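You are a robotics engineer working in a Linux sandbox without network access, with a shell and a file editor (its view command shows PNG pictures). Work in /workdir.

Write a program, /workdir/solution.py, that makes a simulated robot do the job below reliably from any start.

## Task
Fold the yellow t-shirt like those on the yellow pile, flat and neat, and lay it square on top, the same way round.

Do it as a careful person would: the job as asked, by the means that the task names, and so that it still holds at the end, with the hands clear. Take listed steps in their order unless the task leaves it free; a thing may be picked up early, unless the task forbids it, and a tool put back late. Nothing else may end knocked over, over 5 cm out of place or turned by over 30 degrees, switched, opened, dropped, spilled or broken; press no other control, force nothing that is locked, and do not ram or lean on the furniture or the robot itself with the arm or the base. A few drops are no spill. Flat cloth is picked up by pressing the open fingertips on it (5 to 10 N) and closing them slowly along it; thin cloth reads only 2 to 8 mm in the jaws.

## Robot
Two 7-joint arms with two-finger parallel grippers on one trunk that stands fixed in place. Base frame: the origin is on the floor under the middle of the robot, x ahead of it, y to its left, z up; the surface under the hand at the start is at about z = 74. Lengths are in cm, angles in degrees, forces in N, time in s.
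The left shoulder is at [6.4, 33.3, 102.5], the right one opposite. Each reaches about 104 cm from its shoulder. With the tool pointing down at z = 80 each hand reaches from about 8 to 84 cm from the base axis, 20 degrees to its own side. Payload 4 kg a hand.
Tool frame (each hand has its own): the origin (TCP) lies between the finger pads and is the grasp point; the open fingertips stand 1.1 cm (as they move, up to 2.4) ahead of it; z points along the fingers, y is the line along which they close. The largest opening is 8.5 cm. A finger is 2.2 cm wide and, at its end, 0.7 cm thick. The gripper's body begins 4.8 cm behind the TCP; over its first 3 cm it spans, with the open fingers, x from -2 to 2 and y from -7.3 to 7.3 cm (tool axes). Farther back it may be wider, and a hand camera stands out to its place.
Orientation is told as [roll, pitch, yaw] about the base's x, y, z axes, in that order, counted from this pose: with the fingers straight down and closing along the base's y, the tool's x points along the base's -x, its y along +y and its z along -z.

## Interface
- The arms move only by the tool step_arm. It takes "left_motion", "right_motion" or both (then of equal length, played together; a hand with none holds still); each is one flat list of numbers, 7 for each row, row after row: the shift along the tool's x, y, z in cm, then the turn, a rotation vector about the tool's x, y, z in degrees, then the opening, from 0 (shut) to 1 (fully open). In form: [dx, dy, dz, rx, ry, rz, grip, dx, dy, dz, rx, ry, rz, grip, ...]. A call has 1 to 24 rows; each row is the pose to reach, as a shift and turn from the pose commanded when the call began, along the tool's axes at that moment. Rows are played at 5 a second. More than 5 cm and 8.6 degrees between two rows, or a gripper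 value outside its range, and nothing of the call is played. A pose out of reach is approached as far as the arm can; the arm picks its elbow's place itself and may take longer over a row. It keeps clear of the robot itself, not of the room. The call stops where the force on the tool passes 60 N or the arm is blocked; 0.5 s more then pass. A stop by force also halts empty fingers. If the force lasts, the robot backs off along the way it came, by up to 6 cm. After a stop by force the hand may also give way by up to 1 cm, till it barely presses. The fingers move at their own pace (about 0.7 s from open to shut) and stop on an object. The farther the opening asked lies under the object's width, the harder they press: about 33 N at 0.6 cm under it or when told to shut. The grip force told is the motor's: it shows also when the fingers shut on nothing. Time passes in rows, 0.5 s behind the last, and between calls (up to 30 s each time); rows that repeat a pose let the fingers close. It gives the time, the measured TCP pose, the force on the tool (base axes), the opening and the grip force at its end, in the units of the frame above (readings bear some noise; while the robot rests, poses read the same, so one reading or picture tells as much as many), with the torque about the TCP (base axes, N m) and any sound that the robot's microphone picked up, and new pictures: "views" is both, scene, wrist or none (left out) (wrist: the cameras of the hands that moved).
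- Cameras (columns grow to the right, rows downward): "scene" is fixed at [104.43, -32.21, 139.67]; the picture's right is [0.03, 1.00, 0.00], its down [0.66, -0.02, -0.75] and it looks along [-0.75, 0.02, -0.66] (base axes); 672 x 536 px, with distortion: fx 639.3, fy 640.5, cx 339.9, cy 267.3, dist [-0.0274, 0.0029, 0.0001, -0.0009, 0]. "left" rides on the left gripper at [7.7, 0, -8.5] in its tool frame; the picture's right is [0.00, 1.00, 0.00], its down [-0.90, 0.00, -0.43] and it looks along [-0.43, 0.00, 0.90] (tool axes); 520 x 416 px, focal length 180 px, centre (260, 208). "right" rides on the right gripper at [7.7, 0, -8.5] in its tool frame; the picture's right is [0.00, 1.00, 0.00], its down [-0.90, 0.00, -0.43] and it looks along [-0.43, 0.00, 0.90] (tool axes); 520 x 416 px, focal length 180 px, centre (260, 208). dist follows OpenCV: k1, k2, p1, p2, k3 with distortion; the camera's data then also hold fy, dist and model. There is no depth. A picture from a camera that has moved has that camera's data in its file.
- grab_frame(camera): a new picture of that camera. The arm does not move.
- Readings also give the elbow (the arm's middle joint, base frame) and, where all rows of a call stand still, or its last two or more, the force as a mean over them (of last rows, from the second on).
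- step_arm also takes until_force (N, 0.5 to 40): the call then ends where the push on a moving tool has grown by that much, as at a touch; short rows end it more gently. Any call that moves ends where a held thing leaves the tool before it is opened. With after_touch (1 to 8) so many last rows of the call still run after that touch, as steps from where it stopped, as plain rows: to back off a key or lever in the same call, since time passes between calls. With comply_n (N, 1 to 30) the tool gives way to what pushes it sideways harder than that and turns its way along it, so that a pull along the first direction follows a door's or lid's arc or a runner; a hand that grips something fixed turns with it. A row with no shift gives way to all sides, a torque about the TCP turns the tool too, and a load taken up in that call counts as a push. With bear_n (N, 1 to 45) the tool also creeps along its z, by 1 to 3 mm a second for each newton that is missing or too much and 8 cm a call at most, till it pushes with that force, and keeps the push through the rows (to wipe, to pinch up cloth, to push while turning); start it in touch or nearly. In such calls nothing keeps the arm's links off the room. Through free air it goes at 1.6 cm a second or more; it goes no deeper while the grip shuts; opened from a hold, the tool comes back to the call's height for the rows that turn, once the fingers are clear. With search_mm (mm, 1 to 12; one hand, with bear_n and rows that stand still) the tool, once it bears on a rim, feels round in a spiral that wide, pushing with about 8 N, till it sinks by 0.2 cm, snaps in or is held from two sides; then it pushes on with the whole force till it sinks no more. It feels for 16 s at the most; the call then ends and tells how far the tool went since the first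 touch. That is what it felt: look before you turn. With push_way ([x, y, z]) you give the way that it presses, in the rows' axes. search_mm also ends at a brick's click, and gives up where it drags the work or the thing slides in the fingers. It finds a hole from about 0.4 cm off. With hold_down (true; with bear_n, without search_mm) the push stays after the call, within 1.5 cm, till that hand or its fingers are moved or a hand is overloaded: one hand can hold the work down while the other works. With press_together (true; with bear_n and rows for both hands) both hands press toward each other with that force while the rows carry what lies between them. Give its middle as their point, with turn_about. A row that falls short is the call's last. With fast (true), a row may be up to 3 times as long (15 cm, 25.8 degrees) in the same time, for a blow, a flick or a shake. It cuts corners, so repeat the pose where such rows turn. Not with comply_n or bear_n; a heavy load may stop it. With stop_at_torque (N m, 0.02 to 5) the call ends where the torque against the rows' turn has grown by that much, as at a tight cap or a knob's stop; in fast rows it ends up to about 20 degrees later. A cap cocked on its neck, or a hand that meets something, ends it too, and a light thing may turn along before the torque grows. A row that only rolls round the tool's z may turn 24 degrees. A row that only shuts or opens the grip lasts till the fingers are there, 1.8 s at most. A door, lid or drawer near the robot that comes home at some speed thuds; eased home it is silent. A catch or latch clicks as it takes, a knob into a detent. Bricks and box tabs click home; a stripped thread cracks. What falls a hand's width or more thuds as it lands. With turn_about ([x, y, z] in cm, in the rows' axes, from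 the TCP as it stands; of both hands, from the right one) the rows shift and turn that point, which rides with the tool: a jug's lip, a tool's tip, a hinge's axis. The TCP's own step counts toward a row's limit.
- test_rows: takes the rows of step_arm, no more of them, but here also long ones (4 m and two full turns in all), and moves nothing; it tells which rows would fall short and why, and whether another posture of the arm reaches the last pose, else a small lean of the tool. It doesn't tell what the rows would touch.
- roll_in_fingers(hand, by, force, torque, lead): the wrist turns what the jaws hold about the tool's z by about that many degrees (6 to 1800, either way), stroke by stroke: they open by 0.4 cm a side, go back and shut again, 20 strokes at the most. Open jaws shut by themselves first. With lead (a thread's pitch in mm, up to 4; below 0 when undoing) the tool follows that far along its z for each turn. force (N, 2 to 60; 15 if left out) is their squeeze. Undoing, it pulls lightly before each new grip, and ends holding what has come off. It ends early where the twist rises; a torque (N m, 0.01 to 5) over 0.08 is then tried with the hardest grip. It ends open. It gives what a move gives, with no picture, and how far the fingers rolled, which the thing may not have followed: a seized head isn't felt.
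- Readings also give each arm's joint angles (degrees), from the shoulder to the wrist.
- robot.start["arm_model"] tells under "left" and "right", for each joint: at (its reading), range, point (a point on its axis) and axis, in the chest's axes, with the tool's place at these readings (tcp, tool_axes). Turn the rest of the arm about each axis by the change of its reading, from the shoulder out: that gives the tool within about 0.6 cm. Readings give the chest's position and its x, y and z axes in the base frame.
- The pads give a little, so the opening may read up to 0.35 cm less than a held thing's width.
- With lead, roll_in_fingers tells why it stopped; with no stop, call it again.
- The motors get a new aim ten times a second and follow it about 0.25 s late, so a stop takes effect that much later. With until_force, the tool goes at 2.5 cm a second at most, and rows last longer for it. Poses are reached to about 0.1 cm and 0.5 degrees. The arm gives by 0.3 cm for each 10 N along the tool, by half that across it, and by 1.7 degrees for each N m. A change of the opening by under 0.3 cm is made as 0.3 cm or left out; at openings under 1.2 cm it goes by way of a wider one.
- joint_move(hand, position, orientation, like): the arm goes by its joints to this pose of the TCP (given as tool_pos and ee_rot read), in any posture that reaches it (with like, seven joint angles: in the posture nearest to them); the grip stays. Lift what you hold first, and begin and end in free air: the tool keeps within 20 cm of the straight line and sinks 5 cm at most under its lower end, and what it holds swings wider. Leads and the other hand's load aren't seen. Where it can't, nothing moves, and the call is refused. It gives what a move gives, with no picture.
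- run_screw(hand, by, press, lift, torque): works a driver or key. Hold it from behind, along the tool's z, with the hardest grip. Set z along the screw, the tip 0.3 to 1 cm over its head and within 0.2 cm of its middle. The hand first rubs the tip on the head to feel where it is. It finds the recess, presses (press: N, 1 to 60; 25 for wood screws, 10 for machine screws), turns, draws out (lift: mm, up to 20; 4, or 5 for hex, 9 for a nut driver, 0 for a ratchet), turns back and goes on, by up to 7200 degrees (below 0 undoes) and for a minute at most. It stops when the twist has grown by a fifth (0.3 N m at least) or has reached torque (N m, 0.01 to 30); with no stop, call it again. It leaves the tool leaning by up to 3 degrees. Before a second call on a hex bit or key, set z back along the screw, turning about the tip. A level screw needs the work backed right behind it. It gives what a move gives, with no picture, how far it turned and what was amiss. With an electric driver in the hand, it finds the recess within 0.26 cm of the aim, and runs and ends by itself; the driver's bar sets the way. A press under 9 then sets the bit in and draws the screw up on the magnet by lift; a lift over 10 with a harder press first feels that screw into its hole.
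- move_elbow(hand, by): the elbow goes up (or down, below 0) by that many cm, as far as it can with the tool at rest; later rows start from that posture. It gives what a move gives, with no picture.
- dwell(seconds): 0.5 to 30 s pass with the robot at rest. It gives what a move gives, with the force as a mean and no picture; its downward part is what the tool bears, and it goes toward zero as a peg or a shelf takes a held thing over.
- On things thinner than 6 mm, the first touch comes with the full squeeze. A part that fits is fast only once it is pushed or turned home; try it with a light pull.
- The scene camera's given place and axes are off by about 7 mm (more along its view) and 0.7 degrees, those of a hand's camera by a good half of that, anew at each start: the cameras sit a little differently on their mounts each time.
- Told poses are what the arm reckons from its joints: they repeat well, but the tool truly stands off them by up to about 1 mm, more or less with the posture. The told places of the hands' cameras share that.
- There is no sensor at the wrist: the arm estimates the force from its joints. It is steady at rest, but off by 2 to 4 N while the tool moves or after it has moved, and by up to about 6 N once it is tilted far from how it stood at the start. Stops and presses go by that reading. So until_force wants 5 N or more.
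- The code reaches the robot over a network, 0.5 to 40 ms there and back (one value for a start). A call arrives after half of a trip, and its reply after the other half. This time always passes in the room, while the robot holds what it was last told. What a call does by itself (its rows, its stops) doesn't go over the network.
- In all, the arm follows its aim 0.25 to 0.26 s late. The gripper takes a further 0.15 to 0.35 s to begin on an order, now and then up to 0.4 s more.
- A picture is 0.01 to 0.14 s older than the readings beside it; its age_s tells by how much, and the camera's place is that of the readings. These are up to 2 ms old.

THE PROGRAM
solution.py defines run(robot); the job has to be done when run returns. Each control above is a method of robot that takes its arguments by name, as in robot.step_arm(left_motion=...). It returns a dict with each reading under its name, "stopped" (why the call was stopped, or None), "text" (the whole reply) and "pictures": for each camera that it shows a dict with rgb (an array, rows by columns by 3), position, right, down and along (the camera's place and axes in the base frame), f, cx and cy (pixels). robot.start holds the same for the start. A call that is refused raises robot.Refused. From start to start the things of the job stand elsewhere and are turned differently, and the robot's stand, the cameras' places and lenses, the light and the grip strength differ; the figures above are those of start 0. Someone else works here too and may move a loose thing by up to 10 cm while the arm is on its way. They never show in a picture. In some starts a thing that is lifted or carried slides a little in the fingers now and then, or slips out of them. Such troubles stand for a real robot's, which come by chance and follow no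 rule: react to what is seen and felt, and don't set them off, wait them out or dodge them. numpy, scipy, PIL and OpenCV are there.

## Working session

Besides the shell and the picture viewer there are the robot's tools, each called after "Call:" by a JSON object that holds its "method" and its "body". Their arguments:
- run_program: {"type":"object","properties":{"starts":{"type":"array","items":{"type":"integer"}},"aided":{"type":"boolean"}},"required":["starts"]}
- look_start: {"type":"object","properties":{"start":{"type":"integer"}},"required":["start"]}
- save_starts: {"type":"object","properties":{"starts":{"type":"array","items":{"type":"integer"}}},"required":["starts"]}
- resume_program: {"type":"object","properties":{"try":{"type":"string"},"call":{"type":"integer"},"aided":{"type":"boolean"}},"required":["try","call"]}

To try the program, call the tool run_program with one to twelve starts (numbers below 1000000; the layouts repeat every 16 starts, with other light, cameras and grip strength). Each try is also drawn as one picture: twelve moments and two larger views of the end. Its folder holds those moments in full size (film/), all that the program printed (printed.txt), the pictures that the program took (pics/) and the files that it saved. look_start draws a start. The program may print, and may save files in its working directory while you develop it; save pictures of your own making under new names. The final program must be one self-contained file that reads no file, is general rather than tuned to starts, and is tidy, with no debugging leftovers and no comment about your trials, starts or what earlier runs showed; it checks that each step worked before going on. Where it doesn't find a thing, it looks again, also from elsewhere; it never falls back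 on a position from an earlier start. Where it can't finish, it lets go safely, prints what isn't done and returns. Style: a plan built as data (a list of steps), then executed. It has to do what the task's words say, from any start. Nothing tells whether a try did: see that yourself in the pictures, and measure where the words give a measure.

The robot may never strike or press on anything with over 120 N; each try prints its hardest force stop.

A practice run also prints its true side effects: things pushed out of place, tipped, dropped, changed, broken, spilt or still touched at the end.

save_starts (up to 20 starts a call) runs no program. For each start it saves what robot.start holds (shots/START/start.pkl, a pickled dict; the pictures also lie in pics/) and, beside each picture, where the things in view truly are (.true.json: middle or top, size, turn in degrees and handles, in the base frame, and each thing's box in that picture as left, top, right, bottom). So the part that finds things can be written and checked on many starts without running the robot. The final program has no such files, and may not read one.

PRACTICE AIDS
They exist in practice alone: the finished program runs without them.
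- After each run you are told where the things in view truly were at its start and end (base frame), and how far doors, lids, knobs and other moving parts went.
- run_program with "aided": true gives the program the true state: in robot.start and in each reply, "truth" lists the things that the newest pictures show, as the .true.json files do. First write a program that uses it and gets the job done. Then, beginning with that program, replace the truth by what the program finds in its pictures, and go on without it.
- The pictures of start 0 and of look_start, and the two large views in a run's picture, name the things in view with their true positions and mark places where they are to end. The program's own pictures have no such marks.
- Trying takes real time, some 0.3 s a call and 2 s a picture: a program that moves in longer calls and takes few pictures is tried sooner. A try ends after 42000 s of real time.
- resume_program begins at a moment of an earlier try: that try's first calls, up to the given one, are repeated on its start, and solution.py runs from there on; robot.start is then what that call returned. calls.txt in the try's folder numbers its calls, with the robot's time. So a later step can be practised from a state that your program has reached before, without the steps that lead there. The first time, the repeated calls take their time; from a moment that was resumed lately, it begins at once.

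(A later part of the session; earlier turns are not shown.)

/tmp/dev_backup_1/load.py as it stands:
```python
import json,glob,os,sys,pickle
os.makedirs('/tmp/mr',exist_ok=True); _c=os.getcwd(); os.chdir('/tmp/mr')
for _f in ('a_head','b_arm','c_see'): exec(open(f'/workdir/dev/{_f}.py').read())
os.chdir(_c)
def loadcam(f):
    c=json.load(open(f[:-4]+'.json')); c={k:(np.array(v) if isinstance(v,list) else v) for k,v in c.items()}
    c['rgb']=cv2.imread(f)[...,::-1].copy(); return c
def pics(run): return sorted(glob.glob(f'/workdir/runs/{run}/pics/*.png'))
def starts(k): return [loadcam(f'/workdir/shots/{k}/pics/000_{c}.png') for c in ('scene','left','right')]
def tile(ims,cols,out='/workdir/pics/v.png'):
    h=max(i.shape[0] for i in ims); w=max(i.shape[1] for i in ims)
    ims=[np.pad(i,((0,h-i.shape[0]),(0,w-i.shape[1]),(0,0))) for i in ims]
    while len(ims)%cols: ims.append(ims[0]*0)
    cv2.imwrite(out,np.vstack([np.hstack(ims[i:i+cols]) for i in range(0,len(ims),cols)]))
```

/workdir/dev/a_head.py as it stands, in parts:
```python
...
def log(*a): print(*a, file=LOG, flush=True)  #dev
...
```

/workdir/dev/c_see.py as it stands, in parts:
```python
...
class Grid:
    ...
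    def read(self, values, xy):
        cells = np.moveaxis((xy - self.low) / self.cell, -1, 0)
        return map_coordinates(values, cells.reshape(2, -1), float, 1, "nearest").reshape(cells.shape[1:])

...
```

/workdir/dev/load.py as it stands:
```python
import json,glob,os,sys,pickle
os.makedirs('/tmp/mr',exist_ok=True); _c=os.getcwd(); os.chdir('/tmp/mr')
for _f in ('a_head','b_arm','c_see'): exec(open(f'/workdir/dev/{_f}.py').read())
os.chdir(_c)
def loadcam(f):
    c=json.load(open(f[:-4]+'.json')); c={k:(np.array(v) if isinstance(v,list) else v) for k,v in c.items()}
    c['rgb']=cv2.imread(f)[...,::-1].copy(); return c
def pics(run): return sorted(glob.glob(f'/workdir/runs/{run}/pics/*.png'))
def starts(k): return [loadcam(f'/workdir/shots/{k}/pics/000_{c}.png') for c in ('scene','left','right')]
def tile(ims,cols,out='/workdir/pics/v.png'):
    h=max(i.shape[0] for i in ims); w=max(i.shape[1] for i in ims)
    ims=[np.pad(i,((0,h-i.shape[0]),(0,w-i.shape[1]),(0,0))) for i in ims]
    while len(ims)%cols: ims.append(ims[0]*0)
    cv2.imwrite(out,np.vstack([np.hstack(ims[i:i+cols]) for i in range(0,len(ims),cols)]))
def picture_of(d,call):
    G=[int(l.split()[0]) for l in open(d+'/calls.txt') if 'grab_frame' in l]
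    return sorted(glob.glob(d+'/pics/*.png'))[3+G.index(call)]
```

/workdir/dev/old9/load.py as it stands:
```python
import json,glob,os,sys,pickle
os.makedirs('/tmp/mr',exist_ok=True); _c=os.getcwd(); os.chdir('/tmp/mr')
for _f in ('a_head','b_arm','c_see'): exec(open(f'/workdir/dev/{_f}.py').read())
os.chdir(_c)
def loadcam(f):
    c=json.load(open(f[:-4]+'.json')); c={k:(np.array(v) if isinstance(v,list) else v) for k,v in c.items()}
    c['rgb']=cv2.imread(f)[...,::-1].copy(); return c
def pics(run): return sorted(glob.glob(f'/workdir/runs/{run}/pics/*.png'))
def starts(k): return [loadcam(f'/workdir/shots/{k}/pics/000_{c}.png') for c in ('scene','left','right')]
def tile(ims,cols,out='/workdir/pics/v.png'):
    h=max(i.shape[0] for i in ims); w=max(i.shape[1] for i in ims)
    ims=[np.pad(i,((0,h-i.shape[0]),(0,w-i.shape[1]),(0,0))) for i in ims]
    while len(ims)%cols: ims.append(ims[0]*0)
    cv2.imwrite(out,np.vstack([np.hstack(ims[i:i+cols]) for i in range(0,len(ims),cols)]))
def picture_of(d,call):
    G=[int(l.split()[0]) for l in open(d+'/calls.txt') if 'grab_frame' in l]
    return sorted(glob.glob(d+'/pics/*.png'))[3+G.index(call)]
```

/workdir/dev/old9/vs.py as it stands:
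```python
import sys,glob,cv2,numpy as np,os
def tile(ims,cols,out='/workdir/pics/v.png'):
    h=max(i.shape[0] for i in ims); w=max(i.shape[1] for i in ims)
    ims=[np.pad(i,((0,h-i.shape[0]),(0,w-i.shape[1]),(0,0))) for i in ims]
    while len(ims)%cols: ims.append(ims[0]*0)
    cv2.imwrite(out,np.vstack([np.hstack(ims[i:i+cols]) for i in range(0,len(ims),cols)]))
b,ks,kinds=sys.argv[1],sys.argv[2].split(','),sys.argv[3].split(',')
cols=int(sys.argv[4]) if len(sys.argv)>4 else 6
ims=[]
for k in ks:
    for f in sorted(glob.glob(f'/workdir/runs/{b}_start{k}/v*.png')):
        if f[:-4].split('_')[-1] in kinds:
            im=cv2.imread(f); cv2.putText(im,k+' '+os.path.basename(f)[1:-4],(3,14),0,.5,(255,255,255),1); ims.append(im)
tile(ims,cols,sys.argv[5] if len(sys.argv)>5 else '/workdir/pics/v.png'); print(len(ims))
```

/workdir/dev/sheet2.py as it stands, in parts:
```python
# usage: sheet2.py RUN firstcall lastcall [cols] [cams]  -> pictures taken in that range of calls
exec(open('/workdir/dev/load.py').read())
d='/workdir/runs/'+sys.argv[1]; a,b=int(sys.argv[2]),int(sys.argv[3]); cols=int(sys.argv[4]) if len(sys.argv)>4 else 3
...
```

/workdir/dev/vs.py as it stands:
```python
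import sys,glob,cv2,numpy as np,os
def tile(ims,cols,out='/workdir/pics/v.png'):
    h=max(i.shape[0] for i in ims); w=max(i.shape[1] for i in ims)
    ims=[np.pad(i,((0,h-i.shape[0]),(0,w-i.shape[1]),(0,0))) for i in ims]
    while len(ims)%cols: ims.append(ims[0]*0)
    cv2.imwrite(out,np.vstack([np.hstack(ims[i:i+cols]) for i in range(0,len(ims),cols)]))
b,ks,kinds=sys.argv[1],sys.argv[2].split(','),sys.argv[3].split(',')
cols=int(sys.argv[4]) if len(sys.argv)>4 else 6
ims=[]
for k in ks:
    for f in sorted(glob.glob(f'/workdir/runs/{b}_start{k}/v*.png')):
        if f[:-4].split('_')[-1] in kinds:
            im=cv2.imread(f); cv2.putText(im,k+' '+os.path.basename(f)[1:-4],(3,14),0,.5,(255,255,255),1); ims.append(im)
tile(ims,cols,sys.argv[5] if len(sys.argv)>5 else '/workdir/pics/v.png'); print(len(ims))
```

```bash
cd /workdir; python3 dev/vs.py 009 16,17,24,25,26 flat,halved 8; python3 -c "
import cv2
a=cv2.imread('pics/v.png'); cv2.imwrite('pics/v.png',cv2.resize(a,None,fx=.78,fy=.78,interpolation=cv2.INTER_AREA))"; for k in 16 17 24 25 26; do echo "=== $k"; grep "FLAT\|HALVED n\|next by\|SETBACK\|tauten" runs/009_start$k/log.txt | cut -c1-150 | sed 's/np.float64//g; s/F \[.*\] w/w/'; done
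```

```text
22
=== 16
   tauten 38.9 -> 48.4 taut False w 0.28 0.32
   tauten 21.8 -> 28.0 taut True w 0.28 0.2
[48] t=104.3 FLAT top 1.06 max 2.5 low 2.26 wrinkles 0.34 area 1174 print 71 at [-0.3, 25.0] middle [-3.2, 18.5] turn -1
   next by hem False costs 3.1 0.1 grips [[-5.0, 39.8], [12.0, 38.1]]
   tauten 17.0 -> 18.9 taut True w 0.28 0.32
[60] t=138.1 FLAT top 1.25 max 5.9 low 2.45 wrinkles 0.30 area 1156 print 70 at [-1.3, 26.9] middle [-0.9, 21.8] turn 11
   next by hem True costs -0.9 3.9 grips [[-13.2, 2.4], [6.8, 4.6]]
   tauten 19.3 -> 27.0 taut True w 0.24 0.2
[72] t=171.7 FLAT top 0.35 max 1.3 low 0.42 wrinkles 0.31 area 1366 print 86 at [1.2, 26.0] middle [1.5, 20.8] turn -5
   next by hem False costs 2.0 -1.7 grips [[-13.1, 36.0], [13.1, 38.2]]
   tauten 26.7 -> 31.0 taut True w 0.36 0.24
[84] t=199.3 FLAT top 0.21 max 0.7 low 0.36 wrinkles 0.18 area 1447 print 89 at [0.8, 26.4] middle [-2.4, 24.4] turn -3
   tauten 27.8 -> 31.7 taut True w 0.24 0.4
[97] t=228.0 HALVED near 20.0 far [40.8, 42.8, 41.9, 39.2] sides [16.9, 14.8] crooked 0.03 wrinkles 0.11 print 88
   SETBACK the halves do not lie neatly on each other
[102] t=234.8 FLAT top 2.15 max 4.0 low 12.42 wrinkles 0.23 area 787 print 88 at [1.3, 22.7] middle [-17.4, 17.8] turn -75
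   next by hem False costs 2.0 -1.8 grips [[-12.9, 34.8], [11.9, 33.9]]
   tauten 23.7 -> 31.3 taut True w 0.52 0.0
   SETBACK the cloth has slipped from the fingers
=== 17
   tauten 39.1 -> 48.5 taut False w 0.27 0.23
   tauten 21.4 -> 26.8 taut True w 0.23 0.21
[57] t=117.8 FLAT top 1.30 max 2.4 low 2.42 wrinkles 0.41 area 1125 print 59 at [-3.3, 24.5] middle [-2.6, 17.4] turn -14
   next by hem False costs 2.0 0.1 grips [[-5.0, 40.2], [11.9, 36.4]]
   tauten 17.1 -> 26.3 taut True w 0.21 0.36
[69] t=151.7 FLAT top 0.97 max 2.8 low 2.49 wrinkles 0.30 area 1124 print 72 at [-0.8, 25.2] middle [-1.8, 21.6] turn 7
   next by hem True costs -1.5 2.6 grips [[-8.8, 2.8], [13.2, 8.1]]
   tauten 22.4 -> 28.2 taut True w 0.27 0.23
[81] t=180.6 FLAT top 0.86 max 2.2 low 1.95 wrinkles 0.44 area 1175 print 78 at [1.8, 27.3] middle [0.7, 19.6] turn -7
   next by hem False costs 2.0 0.5 grips [[-6.4, 40.0], [9.3, 38.4]]
   tauten 16.2 -> 20.0 taut True w 0.36 0.27
[93] t=214.6 FLAT top 0.90 max 3.2 low 2.93 wrinkles 0.40 area 1096 print 71 at [0.0, 28.1] middle [-0.9, 21.8] turn -11
   next by hem True costs -0.5 2.8 grips [[-4.8, 0.9], [12.7, 7.8]]
   tauten 18.2 -> 20.6 taut True w 0.27 0.21
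[105] t=246.4 FLAT top 1.03 max 2.4 low 2.41 wrinkles 0.58 area 1092 print 32 at [-0.0, 27.0] middle [0.9, 20.4] turn -13
   next by hem False costs 2.9 -0.4 grips [[-11.3, 38.5], [7.9, 40.0]]
   tauten 19.4 -> 22.9 taut True w 0.27 0.32
[117] t=275.6 FLAT top 1.16 max 2.7 low 2.44 wrinkles 0.43 area 1120 print 56 at [0.8, 27.3] middle [-1.7, 22.3] turn -0
   SETBACK the shirt does not come to lie flat
=== 24
   tauten 36.2 -> 47.8 taut False w 0.32 0.24
   tauten 22.3 -> 26.4 taut True w 0.27 0.19
[57] t=114.1 FLAT top 1.19 max 2.9 low 3.17 wrinkles 0.56 area 1035 print 6 at [0.1, 22.5] middle [1.0, 21.6] turn -11
   next by hem False costs 74.4 62.6 grips [[8.8, 39.1], [-8.1, 38.5]]
   SETBACK the shirt does not come to lie flat
   tauten 37.3 -> 45.5 taut True w 0.35 0.24
   tauten 18.5 -> 21.6 taut True w 0.35 0.24
   SETBACK an arm fell short
   tauten 36.4 -> 48.0 taut False w 0.24 0.51
   tauten 33.4 -> 37.7 taut True w 0.19 0.24
[139] t=301.3 FLAT top 1.84 max 4.8 low 5.70 wrinkles 0.44 area 880 print 1 at [1.8, 24.1] middle [0.8, 15.3] turn -69
   SETBACK the shirt does not come to lie flat
=== 25
   tauten 36.7 -> 45.8 taut True w 0.52 0.48
   tauten 21.7 -> 25.2 taut True w 0.32 0.24
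[66] t=135.4 FLAT top 0.98 max 2.3 low 1.44 wrinkles 0.12 area 1224 print 72 at [-0.9, 25.3] middle [0.0, 21.7] turn -7
   next by hem False costs 2.5 0.3 grips [[-7.1, 39.5], [12.3, 37.9]]
   tauten 20.0 -> 24.9 taut True w 0.24 0.24
   SETBACK the cloth has slipped from the fingers
   tauten 34.0 -> 40.9 taut True w 0.36 0.32
   tauten 24.6 -> 29.6 taut True w 0.36 0.28
[119] t=251.1 FLAT top 1.60 max 3.9 low 5.77 wrinkles 0.26 area 860 print 0 at [-1.1, 23.2] middle [-8.0, 14.1] turn -52
   SETBACK the shirt does not come to lie flat
=== 26
   tauten 37.6 -> 43.6 taut True w 0.28 0.28
   tauten 19.6 -> 24.4 taut True w 0.28 0.33
[48] t=97.4 FLAT top 0.79 max 2.7 low 3.34 wrinkles 0.32 area 1088 print 85 at [-1.1, 24.6] middle [-1.3, 19.7] turn -22
   next by hem False costs 3.8 0.5 grips [[-9.5, 37.9], [9.9, 39.1]]
   tauten 17.9 -> 21.3 taut True w 0.25 0.28
[65] t=137.0 FLAT top 0.97 max 4.2 low 2.13 wrinkles 0.27 area 1189 print 89 at [0.9, 26.6] middle [-3.1, 22.9] turn 11
   next by hem True costs 0.1 4.9 grips [[-9.5, 2.0], [11.1, 4.2]]
   tauten 20.7 -> 26.0 taut True w 0.35 0.45
[77] t=179.1 FLAT top 0.29 max 0.8 low 0.62 wrinkles 0.10 area 1368 print 89 at [-0.3, 27.1] middle [1.2, 21.8] turn -3
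   tauten 27.3 -> 31.1 taut True w 0.35 0.47
[90] t=210.5 HALVED near 20.3 far [40.9, 41.5, 41.3, 39.6] sides [15.4, 16.5] crooked 0.12 wrinkles 0.03 print 92
   SETBACK the halves do not lie neatly on each other
[95] t=217.7 FLAT top 3.41 max 5.3 low 5.70 wrinkles 0.12 area 744 print 60 at [-3.3, 23.5] middle [-12.1, 20.9] turn 1
   next by hem True costs 5.9 6.5 grips [[-6.1, 7.9], [4.8, 5.1]]
   SETBACK the shirt does not come to lie flat
   tauten 30.1 -> 41.5 taut False w 0.33 0.35
   tauten 20.7 -> 25.5 taut True w 0.33 0.2
[137] t=299.9 FLAT top 4.32 max 9.4 low 2.95 wrinkles 0.18 area 763 print 0 at [1.7, 18.8] middle [1.4, 22.8] turn 6
   SETBACK the shirt does not come to lie flat
```

View /workdir/pics/v.png

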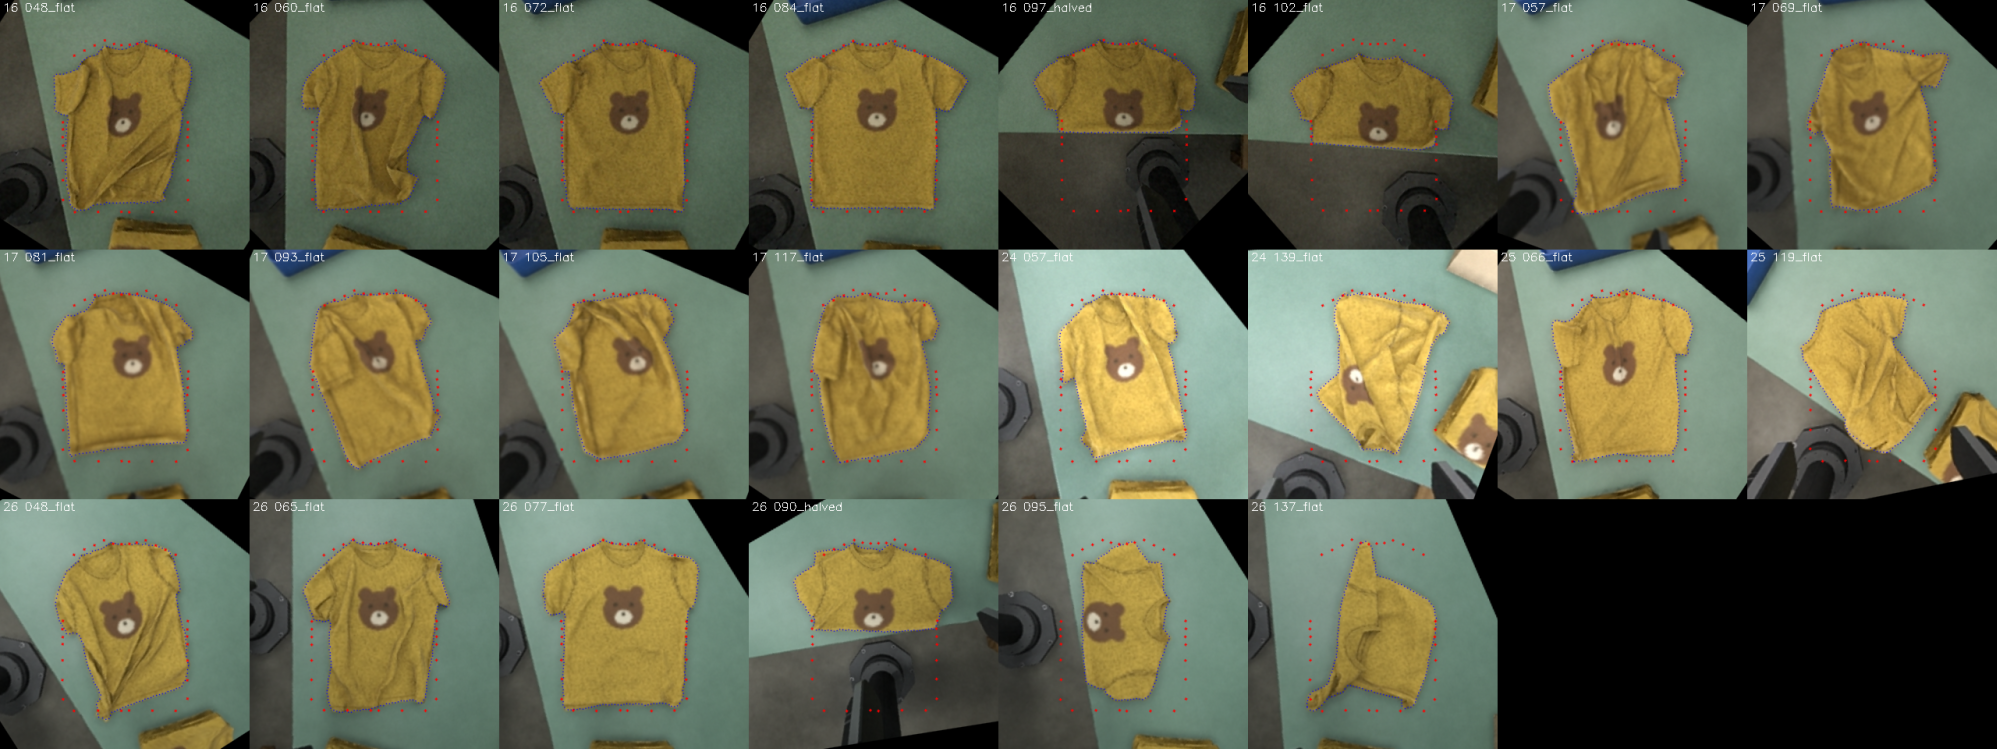

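```bash
cd /workdir; cat > /tmp/cor.py <<'E'
exec(open('/workdir/dev/load.py').read())
import re,ast
ims=[]
for d in sorted(glob.glob('/workdir/runs/009_start*')):
    L=open(d+'/log.txt').read().split('\n'); fs=sorted(glob.glob(d+'/v*_corner.png')); i=0
    for n,l in enumerate(L):
        if l.startswith('   corner'):
            own=ast.literal_eval(re.search(r'own (\[\[.*?\]\])',L[n-1]).group(1)); neck=ast.literal_eval(re.search(r'neck (\[\[.*?\]\])',L[n-1]).group(1))
            im=cv2.imread(fs[i]); i+=1
            for p,t in zip(own+neck,('h','H','S','s','n')): 
                q=(int((p[0]+32)*5),int((54-p[1])*5)); cv2.circle(im,q,2,(0,0,255),-1); cv2.putText(im,t,(q[0]+3,q[1]),0,.5,(0,0,200),1)
            sp=[re.search(r'-> (\S+)',x).group(1) for x in L[n:n+8] if 'tauten' in x]
            cv2.putText(im,d[-2:]+f' {l.split()[-1]} span {sp[0] if sp else ""}',(3,14),0,.5,(255,255,255),1); ims.append(im)
tile(ims,6)
E
python3 /tmp/cor.py; head -1 runs/009_start{16,26}/log.txt
```

```text
==> runs/009_start16/log.txt <==
start 14 {'half': 21.9, 'outer': 0.3, 'inner': 2.8, 'step': 0.45, 'hsweep': 0.3, 'rest': 2.0, 'lsweep': 1.5, 'rsweep': 1.0}

==> runs/009_start26/log.txt <==
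start 10 {'half': 22.1, 'outer': 0.4, 'inner': 3.3, 'step': 0.7, 'hsweep': 0.3, 'rest': 2.0, 'lsweep': 0.3, 'rsweep': 3.0}
```

View /workdir/pics/v.png

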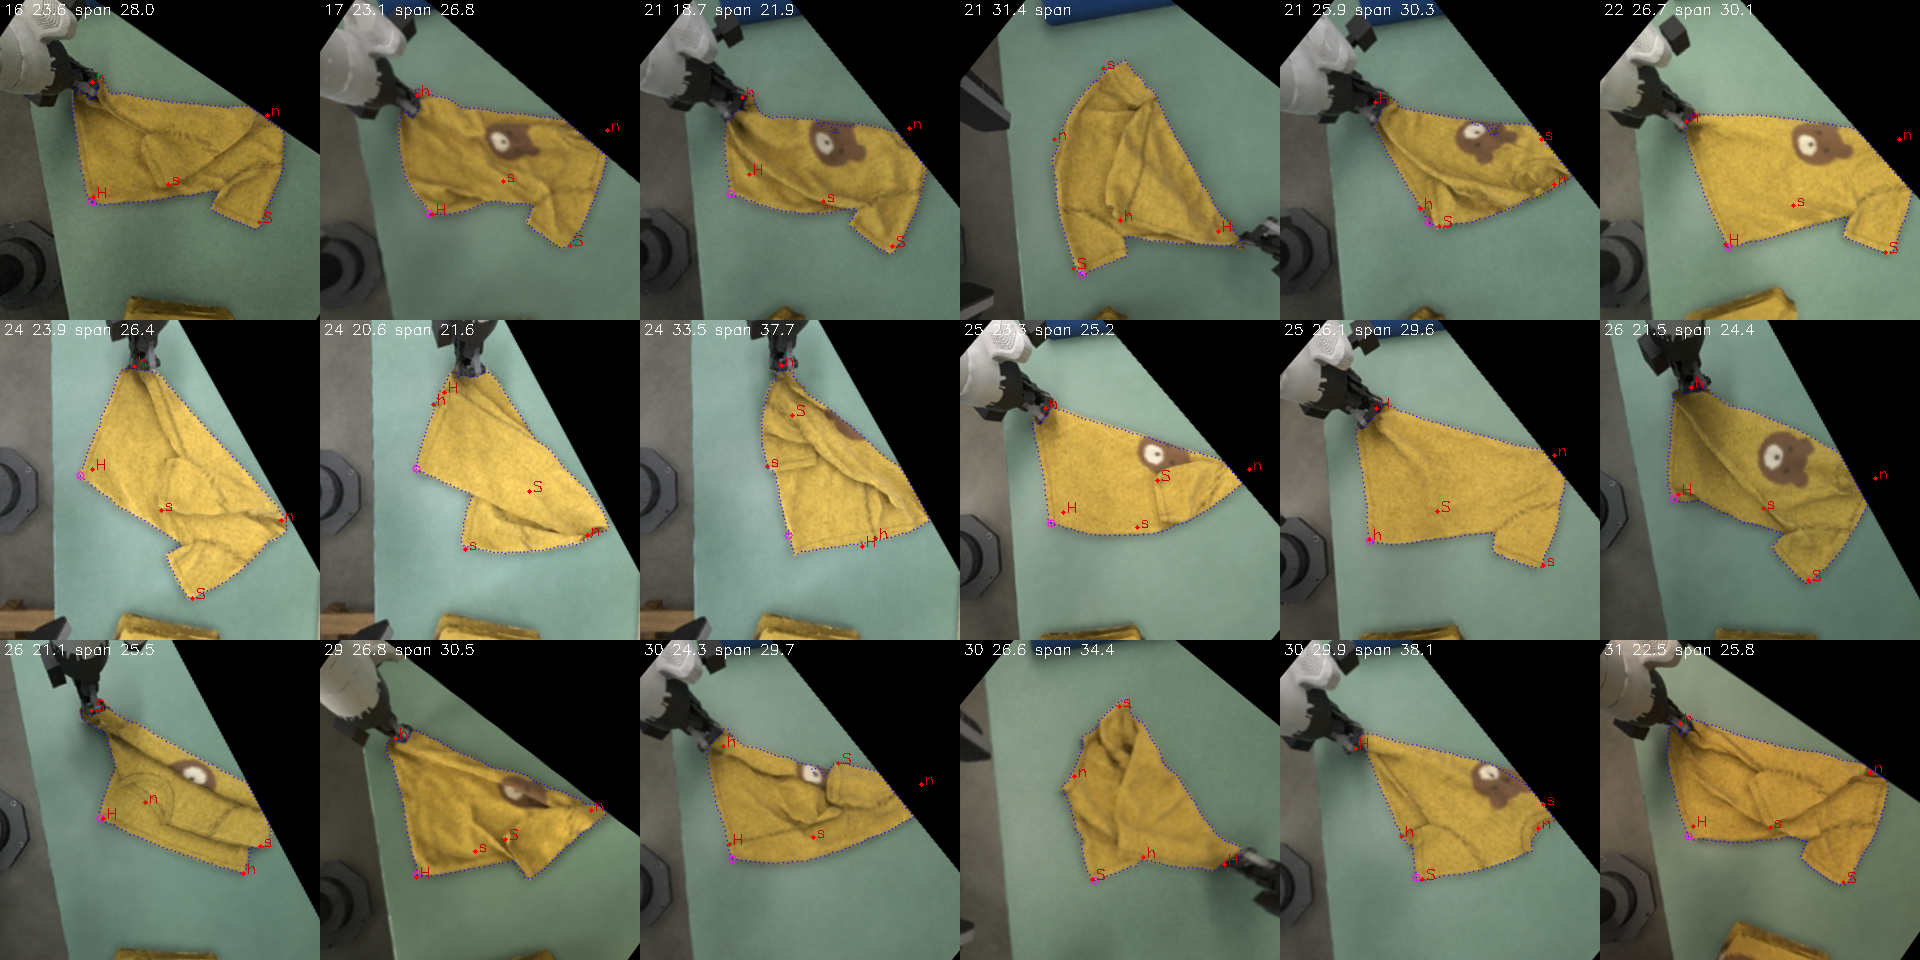

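```bash
cd /workdir; cat > dev/ann.py <<'E'
# usage: ann.py BATCH starts kinds cols [scale] : ortho views with true corners (logged in the spot frame)
exec(open('/workdir/dev/load.py').read())
import re,ast
ims=[]
for k in sys.argv[2].split(','):
    d=f'/workdir/runs/{sys.argv[1]}_start{k}'
    T=[l for l in open(d+'/log.txt') if l.startswith('   truth')]
    fs=[f for f in sorted(glob.glob(d+'/v*.png')) if not f.endswith('pile.png')]
    for f,l in zip(fs,T):
        if f[:-4].split('_')[-1] not in sys.argv[3].split(','): continue
        own=ast.literal_eval(re.search(r'own (\[\[.*?\]\])',l).group(1)); neck=ast.literal_eval(re.search(r'neck (\[\[.*?\]\])',l).group(1)); im=cv2.imread(f)
        for p,t in zip(own+neck,('h','H','S','s','n')):
            q=(int((p[0]+32)*5),int((54-p[1]-20*('stacked' in f))*5)); cv2.circle(im,q,2,(0,0,255),-1); cv2.putText(im,t,(q[0]+3,q[1]),0,.5,(0,0,200),1)
        cv2.putText(im,k+' '+os.path.basename(f)[1:-4],(3,14),0,.5,(255,255,255),1)
        if 'tail' in f and len(sys.argv)>5: im=cv2.resize(im[:170,40:210],(320,320),interpolation=cv2.INTER_CUBIC); cv2.putText(im,k,(3,14),0,.5,(255,255,255),1)
        ims.append(im)
tile(ims,int(sys.argv[4]))
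E
python3 dev/ann.py 009 16,17,18,19,21,22,24,25,26,29,30,31 tail 7; python3 -c "
import cv2
a=cv2.imread('pics/v.png'); cv2.imwrite('pics/v.png',cv2.resize(a,None,fx=.88,fy=.88,interpolation=cv2.INTER_AREA))"
```

```text
(no output)
```

View /workdir/pics/v.png

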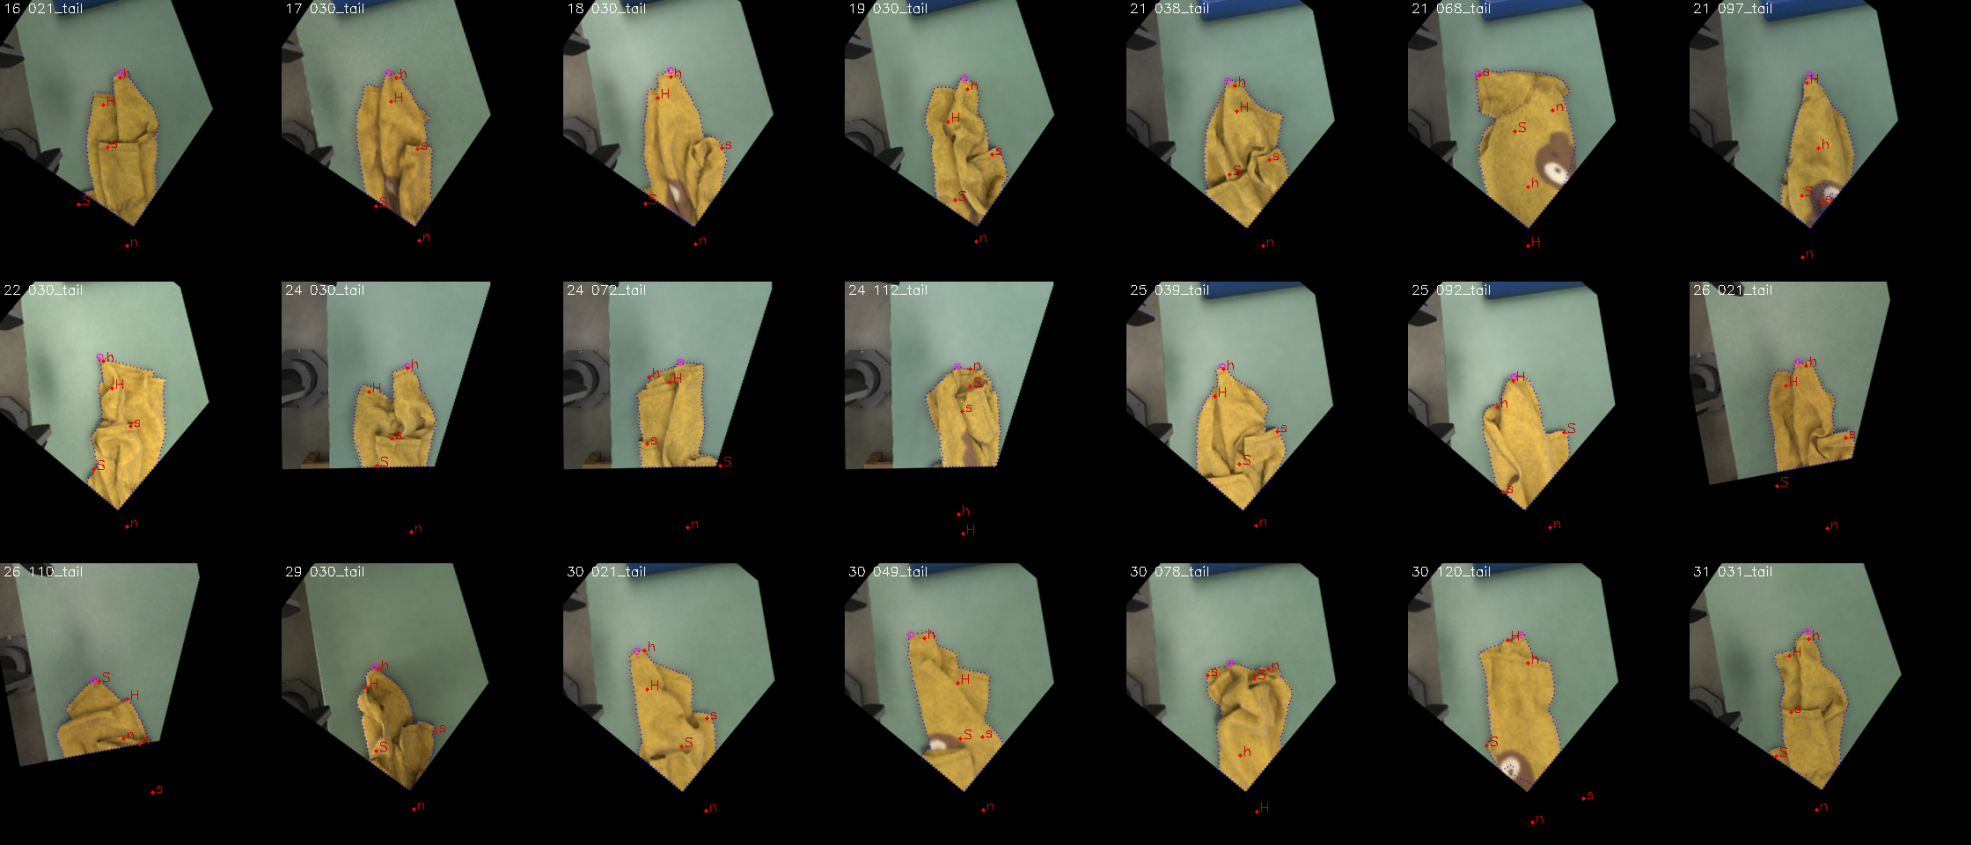

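```bash
cd /workdir; ls; ls dev; wc -l dev/*.py; cat dev/build.sh; ls runs | tail -20
```

```text
dev
pics
runs
shots
solution.py
start0
a_head.py
ann.py
b_arm.py
base.py
build.sh
c_see.py
d_job.py
e2.py
e3.py
key.py
lay16.py
lib.py
load.py
mall.sh
mh.sh
mock.py
mockrun.py
old
old5
old6
old9
ortho.py
see.py
sheet.py
sheet2.py
strip.py
t1.py
topmap.py
vs.py
world.py
    70 dev/a_head.py
    17 dev/ann.py
   318 dev/b_arm.py
    97 dev/base.py
   244 dev/c_see.py
   691 dev/d_job.py
    47 dev/e2.py
   244 dev/e3.py
     9 dev/key.py
    16 dev/lay16.py
    68 dev/lib.py
    17 dev/load.py
   103 dev/mock.py
    12 dev/mockrun.py
    15 dev/ortho.py
    52 dev/see.py
    12 dev/sheet.py
    10 dev/sheet2.py
    22 dev/strip.py
    15 dev/t1.py
    32 dev/topmap.py
    14 dev/vs.py
   103 dev/world.py
  2228 total
cd /workdir && cat dev/a_head.py dev/b_arm.py dev/c_see.py dev/key.py dev/d_job.py > solution.py
006_start2
006_start3
006_start4
006_start5
006_start7
006_start8
007_start1
008_start2
009_start16
009_start17
009_start18
009_start19
009_start21
009_start22
009_start24
009_start25
009_start26
009_start29
009_start30
009_start31
```

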